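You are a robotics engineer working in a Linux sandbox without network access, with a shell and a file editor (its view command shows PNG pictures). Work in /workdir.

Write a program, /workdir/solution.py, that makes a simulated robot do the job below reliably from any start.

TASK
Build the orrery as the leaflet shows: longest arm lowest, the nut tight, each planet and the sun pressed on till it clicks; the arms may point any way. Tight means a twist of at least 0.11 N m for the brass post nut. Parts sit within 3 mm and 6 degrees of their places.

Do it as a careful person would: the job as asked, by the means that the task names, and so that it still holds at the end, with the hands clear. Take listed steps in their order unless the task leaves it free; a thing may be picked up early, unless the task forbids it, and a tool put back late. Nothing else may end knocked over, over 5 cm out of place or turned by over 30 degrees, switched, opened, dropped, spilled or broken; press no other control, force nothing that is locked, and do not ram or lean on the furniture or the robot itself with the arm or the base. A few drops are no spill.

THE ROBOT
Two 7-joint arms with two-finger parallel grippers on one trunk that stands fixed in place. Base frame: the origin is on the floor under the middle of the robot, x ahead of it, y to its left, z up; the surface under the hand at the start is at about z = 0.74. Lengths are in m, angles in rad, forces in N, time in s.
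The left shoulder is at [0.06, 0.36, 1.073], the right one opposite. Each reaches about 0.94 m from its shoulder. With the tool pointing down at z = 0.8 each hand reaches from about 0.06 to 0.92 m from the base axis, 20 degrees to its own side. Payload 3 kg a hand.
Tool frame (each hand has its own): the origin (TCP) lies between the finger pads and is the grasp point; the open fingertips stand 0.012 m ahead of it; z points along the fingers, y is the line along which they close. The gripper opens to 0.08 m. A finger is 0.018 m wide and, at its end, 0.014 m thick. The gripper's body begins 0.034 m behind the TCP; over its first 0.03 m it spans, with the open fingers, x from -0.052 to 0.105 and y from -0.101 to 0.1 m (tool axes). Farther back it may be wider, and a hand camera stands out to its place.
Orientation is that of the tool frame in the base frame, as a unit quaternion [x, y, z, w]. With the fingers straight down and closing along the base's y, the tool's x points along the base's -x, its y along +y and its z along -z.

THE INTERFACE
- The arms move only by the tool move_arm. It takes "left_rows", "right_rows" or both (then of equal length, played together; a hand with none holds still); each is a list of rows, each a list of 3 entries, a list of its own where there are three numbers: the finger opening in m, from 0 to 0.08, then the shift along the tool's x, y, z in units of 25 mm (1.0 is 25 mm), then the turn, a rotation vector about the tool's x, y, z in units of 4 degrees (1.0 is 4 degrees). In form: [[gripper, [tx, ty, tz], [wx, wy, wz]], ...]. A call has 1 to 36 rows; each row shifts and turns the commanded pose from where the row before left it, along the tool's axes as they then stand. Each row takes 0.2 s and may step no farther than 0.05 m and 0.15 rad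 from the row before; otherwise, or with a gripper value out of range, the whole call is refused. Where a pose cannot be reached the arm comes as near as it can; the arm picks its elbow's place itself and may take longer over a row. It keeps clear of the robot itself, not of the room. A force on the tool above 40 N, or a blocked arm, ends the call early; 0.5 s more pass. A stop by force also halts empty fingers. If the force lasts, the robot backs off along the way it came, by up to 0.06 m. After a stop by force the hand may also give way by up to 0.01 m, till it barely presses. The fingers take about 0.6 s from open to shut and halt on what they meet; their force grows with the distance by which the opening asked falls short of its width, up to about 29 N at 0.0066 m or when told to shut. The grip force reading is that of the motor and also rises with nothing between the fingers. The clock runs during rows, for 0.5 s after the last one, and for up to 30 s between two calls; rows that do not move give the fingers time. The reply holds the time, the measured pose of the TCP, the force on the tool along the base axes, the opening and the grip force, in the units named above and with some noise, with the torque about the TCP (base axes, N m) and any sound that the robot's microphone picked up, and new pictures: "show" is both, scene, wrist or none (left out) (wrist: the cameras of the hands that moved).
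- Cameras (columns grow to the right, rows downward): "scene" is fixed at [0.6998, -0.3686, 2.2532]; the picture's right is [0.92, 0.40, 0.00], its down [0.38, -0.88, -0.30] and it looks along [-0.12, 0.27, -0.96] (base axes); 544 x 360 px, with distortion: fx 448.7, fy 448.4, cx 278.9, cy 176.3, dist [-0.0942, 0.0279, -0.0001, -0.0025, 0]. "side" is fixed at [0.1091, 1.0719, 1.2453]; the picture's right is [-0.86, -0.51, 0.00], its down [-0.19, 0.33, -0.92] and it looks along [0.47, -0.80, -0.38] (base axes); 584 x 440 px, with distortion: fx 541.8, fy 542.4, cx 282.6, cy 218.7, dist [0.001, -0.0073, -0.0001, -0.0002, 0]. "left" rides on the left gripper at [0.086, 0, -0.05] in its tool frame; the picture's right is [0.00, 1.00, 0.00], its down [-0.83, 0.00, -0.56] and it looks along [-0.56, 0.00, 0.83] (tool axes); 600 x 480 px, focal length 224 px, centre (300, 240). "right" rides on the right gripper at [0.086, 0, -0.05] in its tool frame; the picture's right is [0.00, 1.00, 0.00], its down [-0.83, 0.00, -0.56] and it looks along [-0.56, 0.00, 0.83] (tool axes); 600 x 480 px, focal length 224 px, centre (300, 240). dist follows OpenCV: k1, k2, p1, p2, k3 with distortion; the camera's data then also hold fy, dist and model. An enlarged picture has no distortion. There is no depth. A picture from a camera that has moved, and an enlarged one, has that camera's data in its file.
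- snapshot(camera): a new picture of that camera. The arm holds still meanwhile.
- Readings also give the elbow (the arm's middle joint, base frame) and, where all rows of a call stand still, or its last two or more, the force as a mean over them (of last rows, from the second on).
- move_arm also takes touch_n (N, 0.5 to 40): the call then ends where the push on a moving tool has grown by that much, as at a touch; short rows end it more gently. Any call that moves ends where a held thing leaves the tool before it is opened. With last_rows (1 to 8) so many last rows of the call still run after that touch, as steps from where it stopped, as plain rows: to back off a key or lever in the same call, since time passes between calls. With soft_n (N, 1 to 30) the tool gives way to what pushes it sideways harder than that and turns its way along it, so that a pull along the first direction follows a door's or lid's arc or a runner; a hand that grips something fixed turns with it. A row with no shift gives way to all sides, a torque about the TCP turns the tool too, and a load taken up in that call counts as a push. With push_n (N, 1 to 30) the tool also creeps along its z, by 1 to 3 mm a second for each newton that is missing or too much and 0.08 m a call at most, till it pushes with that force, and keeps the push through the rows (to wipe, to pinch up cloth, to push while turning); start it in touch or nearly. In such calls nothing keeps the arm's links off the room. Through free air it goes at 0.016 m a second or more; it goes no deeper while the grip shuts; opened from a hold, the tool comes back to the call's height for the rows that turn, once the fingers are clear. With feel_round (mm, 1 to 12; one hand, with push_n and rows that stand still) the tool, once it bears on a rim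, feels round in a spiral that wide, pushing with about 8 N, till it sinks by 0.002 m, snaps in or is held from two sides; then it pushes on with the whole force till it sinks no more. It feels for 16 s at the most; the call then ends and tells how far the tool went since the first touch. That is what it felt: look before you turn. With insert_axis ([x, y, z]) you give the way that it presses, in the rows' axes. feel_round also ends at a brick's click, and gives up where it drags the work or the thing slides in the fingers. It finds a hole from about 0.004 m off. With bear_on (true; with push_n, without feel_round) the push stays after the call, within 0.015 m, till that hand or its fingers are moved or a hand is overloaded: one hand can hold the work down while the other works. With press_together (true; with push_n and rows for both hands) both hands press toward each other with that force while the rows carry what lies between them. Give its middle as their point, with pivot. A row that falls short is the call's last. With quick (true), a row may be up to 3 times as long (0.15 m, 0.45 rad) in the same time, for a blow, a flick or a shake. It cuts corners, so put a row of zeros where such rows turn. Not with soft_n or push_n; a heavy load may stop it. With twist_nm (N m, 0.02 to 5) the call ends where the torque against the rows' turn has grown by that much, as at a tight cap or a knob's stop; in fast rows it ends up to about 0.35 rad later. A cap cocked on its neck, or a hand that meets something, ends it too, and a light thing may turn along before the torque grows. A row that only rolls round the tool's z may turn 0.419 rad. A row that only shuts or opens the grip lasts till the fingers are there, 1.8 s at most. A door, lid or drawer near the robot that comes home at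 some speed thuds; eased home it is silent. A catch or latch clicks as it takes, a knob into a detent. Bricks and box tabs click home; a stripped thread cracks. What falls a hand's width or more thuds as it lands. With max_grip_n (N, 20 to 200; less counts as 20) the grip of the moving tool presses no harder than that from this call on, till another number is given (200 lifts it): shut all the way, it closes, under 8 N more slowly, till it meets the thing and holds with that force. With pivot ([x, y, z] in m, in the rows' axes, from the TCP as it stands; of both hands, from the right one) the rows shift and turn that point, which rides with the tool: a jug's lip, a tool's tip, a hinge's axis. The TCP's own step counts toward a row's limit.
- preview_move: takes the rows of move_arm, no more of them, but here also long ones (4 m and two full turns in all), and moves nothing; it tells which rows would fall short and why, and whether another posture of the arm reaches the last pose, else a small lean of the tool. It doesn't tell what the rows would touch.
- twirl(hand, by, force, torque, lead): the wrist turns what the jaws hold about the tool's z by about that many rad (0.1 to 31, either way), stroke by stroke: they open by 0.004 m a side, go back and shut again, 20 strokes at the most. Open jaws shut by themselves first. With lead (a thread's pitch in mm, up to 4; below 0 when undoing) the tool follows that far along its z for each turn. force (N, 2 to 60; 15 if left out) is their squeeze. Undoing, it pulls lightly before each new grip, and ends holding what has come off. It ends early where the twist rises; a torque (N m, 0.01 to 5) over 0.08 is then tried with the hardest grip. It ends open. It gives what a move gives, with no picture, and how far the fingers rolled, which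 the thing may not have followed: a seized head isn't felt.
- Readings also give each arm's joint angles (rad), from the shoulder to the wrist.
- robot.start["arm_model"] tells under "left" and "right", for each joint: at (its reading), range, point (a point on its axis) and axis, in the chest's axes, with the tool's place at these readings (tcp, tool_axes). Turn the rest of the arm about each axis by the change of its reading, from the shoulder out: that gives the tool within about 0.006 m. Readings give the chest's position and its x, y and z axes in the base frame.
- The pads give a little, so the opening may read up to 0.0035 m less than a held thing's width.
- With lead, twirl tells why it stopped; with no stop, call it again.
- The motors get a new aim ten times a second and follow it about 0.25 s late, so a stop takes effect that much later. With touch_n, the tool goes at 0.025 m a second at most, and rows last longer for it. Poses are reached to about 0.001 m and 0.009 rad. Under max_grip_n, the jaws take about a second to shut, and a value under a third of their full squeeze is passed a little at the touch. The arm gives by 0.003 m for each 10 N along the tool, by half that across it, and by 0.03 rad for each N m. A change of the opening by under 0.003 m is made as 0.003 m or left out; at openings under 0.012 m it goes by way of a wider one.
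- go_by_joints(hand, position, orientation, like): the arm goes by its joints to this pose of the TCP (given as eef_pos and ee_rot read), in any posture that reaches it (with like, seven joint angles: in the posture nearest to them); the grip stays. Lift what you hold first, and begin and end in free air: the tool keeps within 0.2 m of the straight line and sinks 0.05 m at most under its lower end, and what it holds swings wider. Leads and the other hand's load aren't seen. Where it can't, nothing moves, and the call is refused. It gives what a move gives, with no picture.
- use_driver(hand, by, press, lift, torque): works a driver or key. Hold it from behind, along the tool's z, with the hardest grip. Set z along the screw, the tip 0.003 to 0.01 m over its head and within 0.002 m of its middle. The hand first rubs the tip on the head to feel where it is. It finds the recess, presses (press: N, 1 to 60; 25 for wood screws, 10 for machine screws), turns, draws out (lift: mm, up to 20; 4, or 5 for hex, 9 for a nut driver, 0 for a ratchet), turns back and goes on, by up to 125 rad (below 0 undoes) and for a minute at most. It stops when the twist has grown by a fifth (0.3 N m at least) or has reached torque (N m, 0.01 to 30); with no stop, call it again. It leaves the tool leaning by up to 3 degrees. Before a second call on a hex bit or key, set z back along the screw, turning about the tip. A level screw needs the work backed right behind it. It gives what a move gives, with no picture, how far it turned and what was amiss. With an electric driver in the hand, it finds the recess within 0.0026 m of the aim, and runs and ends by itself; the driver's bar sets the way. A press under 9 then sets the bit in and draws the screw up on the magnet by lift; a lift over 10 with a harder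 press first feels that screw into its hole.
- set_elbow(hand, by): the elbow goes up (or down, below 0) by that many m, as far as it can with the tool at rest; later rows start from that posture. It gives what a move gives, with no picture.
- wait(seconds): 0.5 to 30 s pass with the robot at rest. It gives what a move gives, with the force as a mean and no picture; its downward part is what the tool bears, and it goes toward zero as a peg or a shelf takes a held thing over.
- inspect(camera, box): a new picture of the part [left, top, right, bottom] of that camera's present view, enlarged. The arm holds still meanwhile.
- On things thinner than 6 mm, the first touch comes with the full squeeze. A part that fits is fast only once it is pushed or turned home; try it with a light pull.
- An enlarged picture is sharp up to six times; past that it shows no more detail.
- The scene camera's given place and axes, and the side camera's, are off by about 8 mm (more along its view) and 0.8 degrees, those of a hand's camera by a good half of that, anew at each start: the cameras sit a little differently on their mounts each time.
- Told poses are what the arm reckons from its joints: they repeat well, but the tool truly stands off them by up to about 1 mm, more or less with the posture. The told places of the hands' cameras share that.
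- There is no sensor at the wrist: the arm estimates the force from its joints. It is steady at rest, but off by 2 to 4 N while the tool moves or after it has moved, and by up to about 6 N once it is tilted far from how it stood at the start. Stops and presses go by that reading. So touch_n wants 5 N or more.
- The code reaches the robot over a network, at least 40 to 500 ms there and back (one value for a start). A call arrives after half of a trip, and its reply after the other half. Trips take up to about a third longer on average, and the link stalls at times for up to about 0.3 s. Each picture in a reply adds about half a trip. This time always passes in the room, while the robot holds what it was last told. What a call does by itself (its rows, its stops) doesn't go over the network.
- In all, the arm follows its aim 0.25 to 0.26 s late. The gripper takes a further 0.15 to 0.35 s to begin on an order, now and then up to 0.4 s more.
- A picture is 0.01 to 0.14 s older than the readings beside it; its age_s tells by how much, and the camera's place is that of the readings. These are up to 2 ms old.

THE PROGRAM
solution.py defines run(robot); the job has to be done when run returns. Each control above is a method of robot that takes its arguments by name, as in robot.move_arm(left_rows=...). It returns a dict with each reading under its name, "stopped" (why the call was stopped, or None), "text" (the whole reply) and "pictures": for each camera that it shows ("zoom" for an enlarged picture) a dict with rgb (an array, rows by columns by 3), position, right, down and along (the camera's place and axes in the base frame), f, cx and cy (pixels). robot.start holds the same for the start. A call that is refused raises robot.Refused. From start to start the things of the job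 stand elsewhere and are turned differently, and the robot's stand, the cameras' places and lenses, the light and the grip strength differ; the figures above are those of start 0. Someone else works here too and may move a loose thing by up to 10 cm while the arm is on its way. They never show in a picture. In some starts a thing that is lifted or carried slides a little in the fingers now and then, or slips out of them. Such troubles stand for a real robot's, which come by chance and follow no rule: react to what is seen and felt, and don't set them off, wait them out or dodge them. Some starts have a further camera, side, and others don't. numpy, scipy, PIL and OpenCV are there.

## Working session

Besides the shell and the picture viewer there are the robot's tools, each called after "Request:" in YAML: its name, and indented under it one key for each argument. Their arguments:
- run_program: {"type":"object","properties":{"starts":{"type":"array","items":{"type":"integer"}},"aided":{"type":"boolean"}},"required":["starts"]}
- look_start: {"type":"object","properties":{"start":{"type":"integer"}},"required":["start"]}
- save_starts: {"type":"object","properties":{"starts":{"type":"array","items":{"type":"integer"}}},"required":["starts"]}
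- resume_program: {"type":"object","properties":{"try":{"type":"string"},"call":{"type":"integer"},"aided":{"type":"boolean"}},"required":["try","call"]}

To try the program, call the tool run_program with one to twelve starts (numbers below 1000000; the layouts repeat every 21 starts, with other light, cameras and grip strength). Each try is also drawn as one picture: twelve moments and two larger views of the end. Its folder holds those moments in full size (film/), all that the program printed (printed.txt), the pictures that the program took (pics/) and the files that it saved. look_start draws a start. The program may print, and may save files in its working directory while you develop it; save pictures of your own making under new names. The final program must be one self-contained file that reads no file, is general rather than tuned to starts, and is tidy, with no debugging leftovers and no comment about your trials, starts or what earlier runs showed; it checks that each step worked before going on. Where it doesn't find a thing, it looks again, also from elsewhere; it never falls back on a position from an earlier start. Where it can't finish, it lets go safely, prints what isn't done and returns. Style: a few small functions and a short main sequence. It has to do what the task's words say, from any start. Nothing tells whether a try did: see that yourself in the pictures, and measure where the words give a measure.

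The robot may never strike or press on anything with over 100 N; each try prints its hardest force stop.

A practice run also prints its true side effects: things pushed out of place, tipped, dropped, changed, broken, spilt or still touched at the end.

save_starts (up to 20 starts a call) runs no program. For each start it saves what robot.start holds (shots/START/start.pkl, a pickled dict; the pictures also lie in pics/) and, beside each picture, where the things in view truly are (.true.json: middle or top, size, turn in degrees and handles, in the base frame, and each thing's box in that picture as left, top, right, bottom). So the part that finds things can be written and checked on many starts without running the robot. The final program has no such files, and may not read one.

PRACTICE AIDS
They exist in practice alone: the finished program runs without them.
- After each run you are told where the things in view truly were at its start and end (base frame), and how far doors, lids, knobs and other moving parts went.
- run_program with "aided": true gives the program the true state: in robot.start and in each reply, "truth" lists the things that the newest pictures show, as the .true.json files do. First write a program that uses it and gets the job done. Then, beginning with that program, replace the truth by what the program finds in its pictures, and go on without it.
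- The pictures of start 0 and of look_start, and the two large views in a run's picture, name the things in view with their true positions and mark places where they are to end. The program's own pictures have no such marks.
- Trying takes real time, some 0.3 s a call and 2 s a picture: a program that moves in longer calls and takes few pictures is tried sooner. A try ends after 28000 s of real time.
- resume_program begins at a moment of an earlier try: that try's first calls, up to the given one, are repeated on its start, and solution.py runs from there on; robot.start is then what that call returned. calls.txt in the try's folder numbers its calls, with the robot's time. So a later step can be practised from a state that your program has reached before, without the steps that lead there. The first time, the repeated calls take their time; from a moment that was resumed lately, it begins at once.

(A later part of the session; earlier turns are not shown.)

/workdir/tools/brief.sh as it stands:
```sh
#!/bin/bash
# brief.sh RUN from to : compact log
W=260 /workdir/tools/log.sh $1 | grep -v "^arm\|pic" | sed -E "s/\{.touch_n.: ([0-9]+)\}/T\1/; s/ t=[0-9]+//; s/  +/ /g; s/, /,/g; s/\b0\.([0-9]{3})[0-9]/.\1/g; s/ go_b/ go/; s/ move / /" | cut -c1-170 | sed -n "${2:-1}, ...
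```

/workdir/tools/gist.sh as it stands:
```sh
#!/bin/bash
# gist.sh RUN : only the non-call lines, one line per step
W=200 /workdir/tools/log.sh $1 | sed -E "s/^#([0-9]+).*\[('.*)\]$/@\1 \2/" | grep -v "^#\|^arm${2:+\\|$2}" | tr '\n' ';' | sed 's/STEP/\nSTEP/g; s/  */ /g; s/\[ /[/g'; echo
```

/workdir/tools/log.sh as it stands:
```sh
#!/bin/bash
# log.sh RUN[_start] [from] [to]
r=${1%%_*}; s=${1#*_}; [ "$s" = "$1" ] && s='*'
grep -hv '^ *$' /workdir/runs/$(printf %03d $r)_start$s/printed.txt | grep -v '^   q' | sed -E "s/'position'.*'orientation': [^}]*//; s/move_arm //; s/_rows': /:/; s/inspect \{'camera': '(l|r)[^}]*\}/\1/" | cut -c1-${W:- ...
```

```bash
cd /workdir && tools/gist.sh 48 | cut -c1-2500; tools/brief.sh 48 | sed -n '/STEP earth/,$p' | head -64
```

```text
STEP mars at call 483;close mars 0.79;close mars 0.75;watch 0.53 0.9 0.7;miss [0.66 -2.07 23.42] 1.0;watch 0.56 0.84 0.74;miss [-0.03 -0.46 2.41] 1.3;@529 'heard: snap';dial 0.8 [0.6022 0.1156 0.7597];seated mark 0.99 0.7;seated [-0.4 -0.2 0.5] 1.8;
STEP earth at call 543;close earth 0.73;close earth 0.73;watch 0.51 0.56 0.4;miss [18.82 -4.07 33.85] 66.6;Trying again: the earth has turned too far in the fingers.;dial 0.75 [0.6015 0.1156 0.7596];watch 0.37 0.71 0.51;miss [-5.52 2.53 16.67] 13.1;watch 0.42 0.75 0.53;miss [-16.21 9.97 29.72] 109.4;Trying again: the earth has turned too far in the fingers.;dial 0.75 [0.6021 0.1161 0.7592];close earth 0.1;close earth 0.7;Trying again: the right hand finds no clear way to [0.544 0.035 0.856].;dial 0.84 [0.6013 0.1154 0.7591];Trying again: the left arm: it found no way there; nothing moved.;dial 0.74 [0.6021 0.1162 0.7593];watch 0.53 0.49 0.5;miss [2.46 4.02 19.66] 0.5;watch 0.46 0.66 0.62;miss [2.39 -5.26 2.78] 1.7;watch 0.44 0.57 0.55;miss [0.24 -0.36 3.2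 ] 0.5;FAILED Budget();
STEP earth at call 543
#544 L go [.473,.287,.882] y-75 p30 F [-1,2,2] w .015 
#546 L go [0.496,.225,.919] y165 p24 F [-1,-1,-2] w .015 
close earth 0.73
#548 L [.495,.225,.919] y165 p24 F [-1,-1,-2] w .034 cpu4 
#549 L go [.485,.230,.905] y80 p-33 F [0,1,0] w .034 
#550 L go [.486,.231,.815] y80 p-33 F [1,2,2] w .034 
#551 L T9 [.485,.230,.756] y80 p-33 F [1,2,-1] w .034 
#552 L [.485,.230,.755] y80 p-33 F [1,1,-1] w .018 
#553 L T12 [.485,.231,.816] y80 p-33 F [1,1,-3] w .018 
#554 L go [0.486,.231,1.0462] y80 p-33 F [-1,1,-2] w .018 
#555 L go [.610,-.122,.826] y90 p-29 F [0,3,0] w .018 
#556 L T9 [.610,-.121,0.766] y90 p-29 F [0,2,0] w .018 
#557 L [.610,-.121,.766] y90 p-29 F [0,2,0] w .029 
#558 L [.610,-.099,.805] y90 p-29 F [-1,1,-1] w .029 
#559 L go [.339,.380,1.1197] y-0 p0 F [1,0,-1] w .029 
#560 R go [.577,-.124,.899] y0 p20 F [0,-1,-1] w .024 
#562 R go [.624,-0.131,.903] y150 p10 F [0,-1,-2] w .024 
close earth 0.73
#564 R go [.340,-.380,1.12] y-0 p-0 F [1,0,-1] w .024 cpu6 
#565 L [.340,.380,1.1197] y0 p-0 F [0,2,-2] w .035 
#566 L go [0.61,-.120,.824] y131 p-22 F [-2,2,-1] w .035 
#567 L T9 [.610,-.120,.763] y131 p-22 F [-1,3,0] w .035 
#568 L [.610,-.120,.764] y131 p-22 F [-1,4,0] w .017 
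#569 L T12 [.610,-.119,.824] y131 p-22 F [-2,4,-2] w .017 
#570 L go [.581,.184,1.0659] y-115 p-1 F [-2,1,-1] w .017 
#571 L go [.340,.380,1.1201] y0 p0 F [0,1,-1] w .017 
#572 R [.340,-.380,1.1201] y-0 p-0 F [0,-1,-1] w .015 
#573 R go [.554,.041,.879] y-60 p-81 F [2,0,1] w .015 
#575 R [.541,.060,.874] y-59 p-81 F [3,0,0] w .015 
#576 R [0.532,.077,.870] y-59 p-81 F [3,0,0] w .015 
#577 R [.532,.077,0.871] y-59 p-82 F [4,1,0] w .004 
#578 L go [0.529,.082,.940] y-68 p43 F [0,2,0] w .017 
watch 0.51 0.56 0.4
miss [18.82 -4.07 33.85] 66.6
#581 L [0.529,.082,.940] y-68 p43 F [0,2,0] w .017 
#582 R [.532,.077,.871] y-59 p-82 F [1,0,0] w .015 
#583 R [0.554,.039,.877] y-59 p-82 F [1,0,0] w .015 
Trying again: the earth has turned too far in the fingers.
#584 L go [.339,.380,1.12] y-0 p-0 F [0,1,-1] w .017 
#585 R go [.553,.038,.917] y-60 p-82 F [1,0,0] w .015 
#586 R go [.548,.101,1.1055] y15 p10 F [0,-2,-2] w .015 
#587 R go [.547,.101,1.0654] y15 p10 F [1,-1,0] w .015 
dial 0.75 [.601 .115 .759]
#589 R [.547,.101,1.0654] y15 p10 F [1,-1,0] w .015 cpu4 
#590 R go [.547,.101,1.1054] y15 p10 F [0,-1,-2] w .015 
#591 R go [.544,.035,.947] y-75 p-99 F [1,0,1] w .015 
#592 R go [.544,0.035,.857] y-75 p-100 F [1,0,1] w .015 
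#594 R [.536,.059,.859] y-76 p-100 F [1,0,1] w .015 
#595 R [.531,.078,.862] y-76 p-100 F [1,-1,1] w .015 
#596 R [.531,.078,.862] y-76 p-100 F [3,-1,0] w 0.005 
#597 L go [.531,.076,.948] y55 p-22 F [-1,2,0] w .017 
watch 0.37 0.71 0.51
miss [-5.52 2.53 16.67] 13.1
#600 L [.529,.075,.942] y55 p-9 F [-2,1,-1] w .017 
#601 L [.529,.076,.934] y55 p-9 F [0,0,0] w .017 
watch 0.42 0.75 0.53
miss [-16.21 9.97 29.72] 109.4
#604 L [.529,0.076,.948] y55 p-9 F [-1,1,-2] w .017 
#605 R [0.531,.078,.862] y-76 p-100 F [2,0,1] w 0.016 
#606 R [.542,.035,0.855] y-76 p-100 F [1,0,0] w 0.016 
Trying again: the earth has turned too far in the fingers.
#607 L go [.340,.380,1.1194] y-0 p0 F [0,1,0] w .017 
#608 R go [.542,.035,1.0845] y-76 p-100 F [1,-1,0] w 0.016 
```

```bash
cd /workdir && wc -l src/*.py tools/*.py exp/full.py
```

```text
   161 src/10_geometry.py
   198 src/15_things.py
   132 src/20_view.py
   236 src/30_hand.py
    59 src/40_calib.py
   181 src/45_finding.py
   246 src/50_world.py
   154 src/60_planning.py
   246 src/70_steps.py
    46 src/90_main.py
    24 tools/cal1.py
    22 tools/cal2.py
    22 tools/cal3.py
    48 tools/col1.py
  1659 tools/core.py
    15 tools/det1.py
    20 tools/det2.py
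    38 tools/dev.py
     8 tools/e.py
    14 tools/fake.py
    13 tools/geo1.py
    63 tools/geo2.py
    14 tools/grip1.py
    28 tools/head1.py
    64 tools/head2.py
    35 tools/head3.py
    27 tools/ik1.py
    56 tools/lib0.py
    12 tools/mk.py
    12 tools/montage.py
    25 tools/ortho.py
    20 tools/rl.py
    21 tools/rp.py
     4 tools/saved.py
     3 tools/show.py
     6 tools/sub.py
    34 tools/sv.py
    10 tools/t.py
    19 tools/t1.py
    12 tools/t2.py
    11 tools/t3.py
    10 tools/truth_table.py
    69 tools/vis0.py
    25 exp/full.py
  4122 total
```

```bash
cd /workdir && cat src/0*.py src/10_geometry.py src/15_things.py
```

```text
"""Builds the orrery in the leaflet's order: the arms, the nut, the sun, the planets and the ring."""
from contextlib import suppress
from dataclasses import dataclass, field
from functools import cached_property, lru_cache
from itertools import product

import cv2
import numpy as np
from numpy.linalg import inv, norm
from scipy.spatial.transform import Rotation

UP = np.array([0.0, 0.0, 1.0])
TOOL_DOWN = np.diag([-1.0, 1.0, -1.0])
CAMERA_AT = np.array([0.086, 0.0, -0.05])
CAMERA_AXES = np.array([[0.0, -0.8269, -0.5623], [1.0, 0.0, 0.0], [0.0, -0.5623, 0.8269]])
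YAWS = np.arange(-180, 180, 15)

TABLE_Z, TRAY_Z = 0.740, 0.749
DIAL_HEIGHT, DIAL_RINGS = 0.019, (0.0647, 0.0446)
COLLAR_HEIGHT, SHOULDER_HEIGHT, POST_HEIGHT = 0.040, 0.129, 0.141
HUB_HEIGHT, SOCKET_HEIGHT, PEG_LENGTH, PIN_LENGTH = 0.011, 0.012, 0.011, 0.0075
NUT_HEIGHT, NUT_PIN_HEIGHT, SUN_RADIUS, SUN_FLAT = 0.030, 0.0405, 0.020, 0.0192
LIKELY, SURE = 0.5, 0.58
TORQUE = 0.2
HOVER, RETREAT, RELEASE, ROD_OPENING = 0.06, 0.045, 0.009, 0.015
# how far the tool is to lean from a part's own axis, so that the hand's camera sees it go on
LEANS = {"arm": 0, "nut": 35, "sun": 20, "planet": 34, "ring": 10}

# the arm's colour, length and height, the ball's colours and radius, and the way the arm is to point
PLANETS = {"neptune": ("blue", 0.223, 0.118, "blue", 0.0105, 180),
           "uranus": ("teal", 0.199, 0.107, "teal", 0.011, -150),
           "saturn": ("yellow", 0.164, 0.094, "yellow", 0.013, 150),
           "jupiter": ("brown", 0.124, 0.080, "brown cream", 0.016, -150),
           "mars": ("red", 0.098, 0.077, "red", 0.0075, 150),
           "earth": ("green", 0.078, 0.064, "sea shoal shore land", 0.0095, -150),
           "venus": ("white", 0.058, 0.053, "white", 0.009, 0),
           "mercury": ("grey", 0.040, 0.044, "grey", 0.007, 150)}
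ORDER = [name + " arm" for name in PLANETS] + ["nut", "sun", *list(PLANETS)[4:], *list(PLANETS)[:4], "ring"]

# logarithms of red over green, of blue over green and of the lightness, against the table's; the lightness's spread
COLOURS = {"table": (0, 0, 0, 0.4), "wood": (0.25, -0.35, 0, 0.4), "paper": (0.06, -0.05, 0.35, 0.25),
           "cloth": (-0.35, 0.41, -0.5, 0.5), "navy": (-0.11, 0.35, -0.9, 0.5), "brass": (0.27, -0.93, -0.2, 0.8),
           "blue": (-0.26, 0.77, -0.45, 0.6), "teal": (-0.7, -0.02, -0.1, 0.5), "yellow": (0.21, -0.78, 0, 0.5),
           "brown": (0.41, -0.43, -0.3, 0.35), "red": (0.8, -0.2, -0.4, 0.5), "green": (-0.72, -0.52, -0.35, 0.5),
           "white": (0.08, -0.11, 0.25, 0.3), "grey": (0.045, 0.005, -0.22, 0.25), "cream": (0.12, -0.25, 0.25, 0.3),
           "orange": (0.62, -1.18, -0.3, 0.6), "sea": (-0.52, 0.32, -0.5, 0.4), "shoal": (-0.66, 0.17, -0.5, 0.4),
           "shore": (-0.7, -0.2, -0.5, 0.4), "land": (-0.62, -0.45, -0.5, 0.4),
           "glint": (0.1, -0.53, 0.55, 0.25), "dull": (0.21, -0.6, -0.3, 0.5)}
BRASS = "brass glint dull"


class Failed(Exception):
    """A step did not work."""


class NoWay(Failed):
    """A hand cannot get where it should."""


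class Missing(Failed):
    """A part cannot be found."""


class Dropped(Failed):
    """The held part has left the fingers."""


# ---------------------------------------------------------------- geometry

def unit(v):
    return v / np.maximum(norm(v, axis=-1, keepdims=True), 1e-12)


def turn(rotvecs):
    w = np.asarray(rotvecs, float)
    return Rotation.from_rotvec(w.reshape(-1, 3).copy()).as_matrix().reshape(w.shape + (3,))


def rotvec(R):
    return Rotation.from_matrix(R).as_rotvec()


def spin(degrees, axis=UP):
    return turn(np.radians(degrees)[..., None] * np.asarray(axis))


def swing(a, b):
    """The shortest turn that takes direction a to b."""
    axis = np.cross(a, b)
    return turn(unit(axis + 1e-9) * np.arctan2(norm(axis, axis=-1), (a * b).sum(-1))[..., None])


def angle(a, b):
    return np.degrees(np.arccos(np.clip((unit(a) * unit(b)).sum(-1), -1, 1)))


def heading(v):
    return np.degrees(np.arctan2(v[..., 1], v[..., 0]))


def toward(degrees):
    a = np.radians(degrees)
    return np.stack([np.cos(a), np.sin(a), 0 * a], -1)


def tool(yaw, pitch=0.0):
    """Fingers down, the camera facing yaw; a pitch leans the fingertips that way too."""
    return spin(yaw) @ spin(pitch, [0, -1, 0]) @ TOOL_DOWN


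def pose(p, R=np.eye(3)):
    """A pose as a 4 x 4 matrix, or a stack of them."""
    p = np.asarray(p, float)
    T = np.zeros(np.broadcast_shapes(p.shape[:-1], R.shape[:-2]) + (4, 4))
    T[..., :3, :3], T[..., :3, 3], T[..., 3, 3] = R, p, 1
    return T


def place(T):
    return T[..., :3, 3]


def axes(T):
    return T[..., :3, :3]


def axis(T):
    return T[..., :3, 2]


def shifted(T, by):
    return pose(place(T) + by, axes(T))


def carried(T, points):
    """Points given in the frame T, in the frame that T is given in."""
    points = np.asarray(points, float)
    return points @ np.swapaxes(axes(T), -1, -2) + (place(T)[..., None, :] if points.ndim > 1 else place(T))


def nudged(T, x, about):
    """The pose shifted by x[:3] and turned by x[3:] about a point, all in its own frame."""
    R = turn(x[..., 3:])
    return T @ pose(x[..., :3] + about - R @ about, R)


def grid(*values):
    """All combinations of the values, one column each."""
    return [column.ravel() for column in np.meshgrid(*values, indexing="ij")]


def line(a, b):
    return np.linspace(a, b, int(np.clip(norm(b - a) / 0.0007, 3, 60)))


def circle(centre, normal, radius):
    u = unit(np.cross(normal, [0.3, 0.5, 0.8]))
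    a = np.linspace(0, 2 * np.pi, int(np.clip(radius / 0.00017, 20, 80)), endpoint=False)[:, None]
    return centre + radius * (np.cos(a) * u + np.sin(a) * np.cross(normal, u))


# ---------------------------------------------------------------- things

@dataclass(eq=False)
class Solid:
    """A ball, a drum about z or a block, by its middle and its half sizes."""
    kind: str
    centre: np.ndarray
    half: np.ndarray
    colour: str = None
    bore: float = 0.0
    turned: np.ndarray = None

    def spread(self, offsets):
        return self.centre + (offsets if self.turned is None else offsets @ self.turned.T)

    def gap(self, points):
        """The distance to the surface, below 0 inside."""
        d = points - self.centre
        x, y, z = np.moveaxis(abs(d if self.turned is None else d @ self.turned), -1, 0)
        if self.kind == "ball":
            return np.sqrt(x * x + y * y + z * z) - self.half[0]
        if self.kind == "drum":
            r = np.sqrt(x * x + y * y)
            out = [np.maximum(r - self.half[0], self.bore - r if self.bore else -1), z - self.half[2]]
        else:
            out = [x - self.half[0], y - self.half[1], z - self.half[2]]
        return np.sqrt(sum(np.maximum(o, 0) ** 2 for o in out)) + np.minimum(np.maximum.reduce(out), 0)

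    def beads(self):
        """Small balls that line the surface from inside, as rows of x, y, z and radius."""
        if self.kind == "ball":
            return np.append(self.centre, self.half[0])[None]
        r = min(self.half.min(), max(0.002, 0.36 * self.half.min()))
        room = self.half - r
        cells = np.column_stack(grid(*[np.linspace(-1, 1, int(np.ceil(h / r)) + 1) for h in room]))
        cells = cells[abs(cells).max(1) == 1]
        if self.kind == "drum":
            cells[:, :2] = unit(cells[:, :2]) * abs(cells[:, :2]).max(1, keepdims=True)
        return np.column_stack([self.spread(cells * room), np.full(len(cells), r)])

    def probes(self):
        """Where its colour is to show and where not, each as points and a blur; and how much that counts."""
        r = np.sort(self.half)[1]
        if r > 0.03:
            rim = toward(np.arange(0, 360, 12))
            rim /= abs(rim).max(1, keepdims=True) if self.kind == "block" else 1
            return [(self.spread(rim * (self.half + out) + self.half * UP), 0.004) for out in (-0.008, 0.008)], 1
        core, longest = np.zeros((1, 3)), np.eye(3)[self.half.argmax()]
        if self.bore > r / 2:
            core, r = toward(np.arange(0, 360, 30)) * (r + self.bore) / 2, (r - self.bore) / 2
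        elif self.half.max() > 2 * r:
            core = np.linspace(-longest, longest, 10) * (self.half.max() - r)
        return [(self.spread(core), 0.5 * r), (self.spread(core), 1.5 * r)], min(r, 0.006) ** 2

    def edges(self, eye):
        """The curves that may show as edges from the eye."""
        d, r, h = eye - self.centre, self.half[0], self.half[2] * UP
        if self.kind == "block":
            return [self.spread(line(*self.half * np.roll([[-0.97, y, z], [0.97, y, z]], k, 1)))
                    for y, z, k in product((-1, 1), (-1, 1), range(3))]
        if self.kind == "ball":
            k = r * r / (d @ d)
            return [circle(self.centre + k * d, unit(d), r * np.sqrt(1 - k))]
        rims = [circle(self.centre + end, UP, radius) for end in (h, -h) for radius in (r, self.bore) if radius]
        side = np.degrees(np.arccos(min(1, r / norm(d[:2]))))
        return rims + [self.centre + r * toward(heading(d) + a) + line(-0.9 * h, 0.9 * h) for a in (side, -side)]


def ball(centre, radius, colour=None):
    return Solid("ball", np.array(centre, float), np.full(3, radius), colour)


def drum(bottom, top, radius, colour=None, bore=0.0, x=0.0):
    return Solid("drum", np.array([x, 0, (bottom + top) / 2]), np.array([radius, radius, (top - bottom) / 2]),
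                 colour, bore)


def block(low, high, colour=None):
    return Solid("block", np.add(low, high) / 2, abs(np.subtract(high, low)) / 2, colour)


@dataclass(eq=False)
class Thing:
    """Solids in a frame of their own, z up when built; pose is None while its place is not known."""
    name: str
    kind: str
    solids: list
    pose: np.ndarray = None
    fitted: bool = False
    shunned: list = field(default_factory=list)

    @cached_property
    def beads(self):
        return np.concatenate([solid.beads() for solid in self.solids])

    @cached_property
    def bounds(self):
        reach = np.array([s.half if s.turned is None else abs(s.turned) @ s.half for s in self.solids])
        centres = np.array([s.centre for s in self.solids])
        return block((centres - reach).min(0), (centres + reach).max(0))

    def gap(self, points):
        local = carried(inv(self.pose), points)
        return np.minimum.reduce([solid.gap(local) for solid in self.solids])

    def allows(self, points):
        """Whether the points lie away from where it was looked for in vain."""
        return np.all([norm(points - wrong, axis=-1) > 0.015 for wrong in [np.zeros(3), *self.shunned]], 0)

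    def at(self, T):
        return Thing(self.name, self.kind, self.solids, T)


def clearances(beads, things, most=0.03):
    """How far each row of beads stays from each thing, up to most."""
    gaps = np.full((len(things), len(beads)), most)
    low, high = (beads[..., :3] - beads[..., 3:]).min(1), (beads[..., :3] + beads[..., 3:]).max(1)
    for thing, gap in zip(things, gaps):
        middle, half = carried(thing.pose, thing.bounds.centre), abs(axes(thing.pose)) @ thing.bounds.half + most
        rows = np.flatnonzero(((low < middle + half) & (high > middle - half)).all(1))
        row, column = np.nonzero((abs(beads[rows, :, :3] - middle) < half + beads[rows, :, 3:]).all(2))
        near = beads[rows[row], column]
        np.minimum.at(gap, rows[row], thing.gap(near[:, :3]) - near[:, 3])
    return gaps


def clearance(beads, things, most=0.03):
    return clearances(beads, things, most).min(0, initial=most)


def in_sight(eyes, points, things, skip=0.0007):
    """Whether nothing lies on the line between each eye and its point."""
    way = eyes - points
    steps = np.minimum(skip + np.linspace(0, 1, 60) ** 1.7 * 0.25, norm(way, axis=1, keepdims=True) - 0.03)
    line = points[..., None, :] + unit(way)[:, None] * steps[..., None]
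    return clearance(np.concatenate([line, np.zeros_like(line[..., :1])], 2), things, 0.001) > -0.0002


def beads_at(poses, beads):
    points = carried(poses, beads[:, :3])
    return np.concatenate([points, np.broadcast_to(beads[:, 3:], points.shape[:-1] + (1,))], -1)


def make_parts():
    """The kit's parts by name."""
    parts = [Thing("stand", "stand", [drum(0, DIAL_HEIGHT, 0.075, "navy"), drum(DIAL_HEIGHT, COLLAR_HEIGHT, 0.017),
                                      drum(COLLAR_HEIGHT, SHOULDER_HEIGHT, 0.005),
                                      drum(SHOULDER_HEIGHT, POST_HEIGHT - 0.001, 0.0039),
                                      drum(POST_HEIGHT - 0.001, POST_HEIGHT, 0.003)])]
    for name, (colour, length, height, tints, radius, _) in PLANETS.items():
        parts.append(Thing(name + " arm", "arm", [
            drum(0, HUB_HEIGHT, 0.013, BRASS, 0.0051), block([0.013, -0.005, 0], [length + 0.005, 0.005, 0.004], colour),
            drum(0.004, height - SOCKET_HEIGHT, 0.003, x=length),
            drum(height - SOCKET_HEIGHT, height, 0.0055, BRASS, 0.0021, x=length)]))
        collar = PIN_LENGTH - PEG_LENGTH - radius
        tip, flange = collar - PIN_LENGTH, [drum(-0.0043, -0.001, 0.016)] * (name == "saturn")
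        parts.append(Thing(name, "planet", [ball([0, 0, 0], radius, tints), *flange, drum(collar, 0.001 - radius, 0.004, BRASS),
                                            drum(tip + 0.002, collar, 0.002, BRASS), drum(tip, tip + 0.002, 0.0014)]))
    parts += [Thing("nut", "nut", [drum(0, NUT_HEIGHT, 0.0108, BRASS), drum(NUT_HEIGHT, NUT_PIN_HEIGHT - 0.001, 0.003, BRASS)]),
              Thing("sun", "sun", [ball([0, 0, 0], SUN_RADIUS, "orange")]),
              Thing("ring", "ring", [drum(-0.002, 0.002, 0.0225, "cream", 0.01335)])]
    return {part.name: part for part in parts}


def make_room(front, wall):
    """The table, the wall beside it and the shelf over it."""
    return Thing("room", "room", [block([front, wall, 0.6], [front + 0.8, 1.6, TABLE_Z]),
                                  block([-1, wall - 0.3, 0], [2, wall, 2]),
                                  block([front + 0.44, wall, 1.38], [2, 1.6, 2]),
                                  block([front + 0.58, wall, 1.26], [2, 1.6, 2])], np.eye(4))


def make_props():
    """What else lies on the table: a tray on each side, the leaflet and a cloth."""
    props, top = [], TRAY_Z - TABLE_Z
    for name, side in (("left tray", 1), ("right tray", -1)):
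        posts = [(-0.1245, 0.06, 0.008), (-0.06, 0.085, 0.008), (0, 0.06, 0.008), (0.055, 0.089, 0.008), (-0.13, 0, 0.004),
                 (0.13, 0, 0.004), (0.13, -0.05, 0.004), (-0.13, -0.1, 0.004), (0.122, 0.074, 0.007 - 0.004 * side)]
        props.append(Thing(name, "tray", [block([-0.159, -0.124, 0], [0.159, 0.124, top], "wood")] + [
            block([x - w, side * y - w, top], [x + w, side * y + w, top + 0.013]) for x, y, w in posts]))
    sheet = Solid("block", np.array([0.0705, 0, 0.133]), np.array([0.1505, 0.21, 0.002]), "paper", turned=spin(-62, [0, 1, 0]))
    return props + [Thing("leaflet", "leaflet", [sheet, block([0.09, -0.21, 0], [0.2, 0.21, 0.17])]),
                    Thing("cloth", "cloth", [drum(0, 0.06, 0.11, "cloth"), drum(0, 0.035, 0.125), drum(0, 0.085, 0.09)])]


@lru_cache(maxsize=None)
def gripper(millimetres):
    """The gripper at that opening, in the tool's frame, fingers first."""
    w = millimetres / 2000
    fingers = [block([-x, side * w, back], [x, side * (w + thick), front]) for side in (1, -1) for x, thick, back, front
               in ((0.009, 0.015, 0.001, 0.0116), (0.0098, 0.018, -0.012, 0.003), (0.0105, 0.0245, -0.036, -0.010))]
    body = [block([-0.0195, -0.102, -0.06], [0.0195, 0.102, -0.034]), block([-0.024, -0.104, -0.106], [0.024, 0.104, -0.048]),
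            block([-0.054, -0.018, -0.084], [-0.02, 0.018, -0.0435]), drum(-0.172, -0.104, 0.047),
            block([-0.03, -0.09, -0.142], [0.03, 0.09, -0.112]), block([0.02, -0.014, -0.1], [0.085, 0.014, -0.07]),
            Solid("block", np.array([0.0905, 0, -0.0645]), np.array([0.0145, 0.0145, 0.0145]), turned=spin(42, [0, 1, 0]))]
    return Thing("gripper", "gripper", fingers + body)

cat: 'src/0*.py': No such file or directory
```

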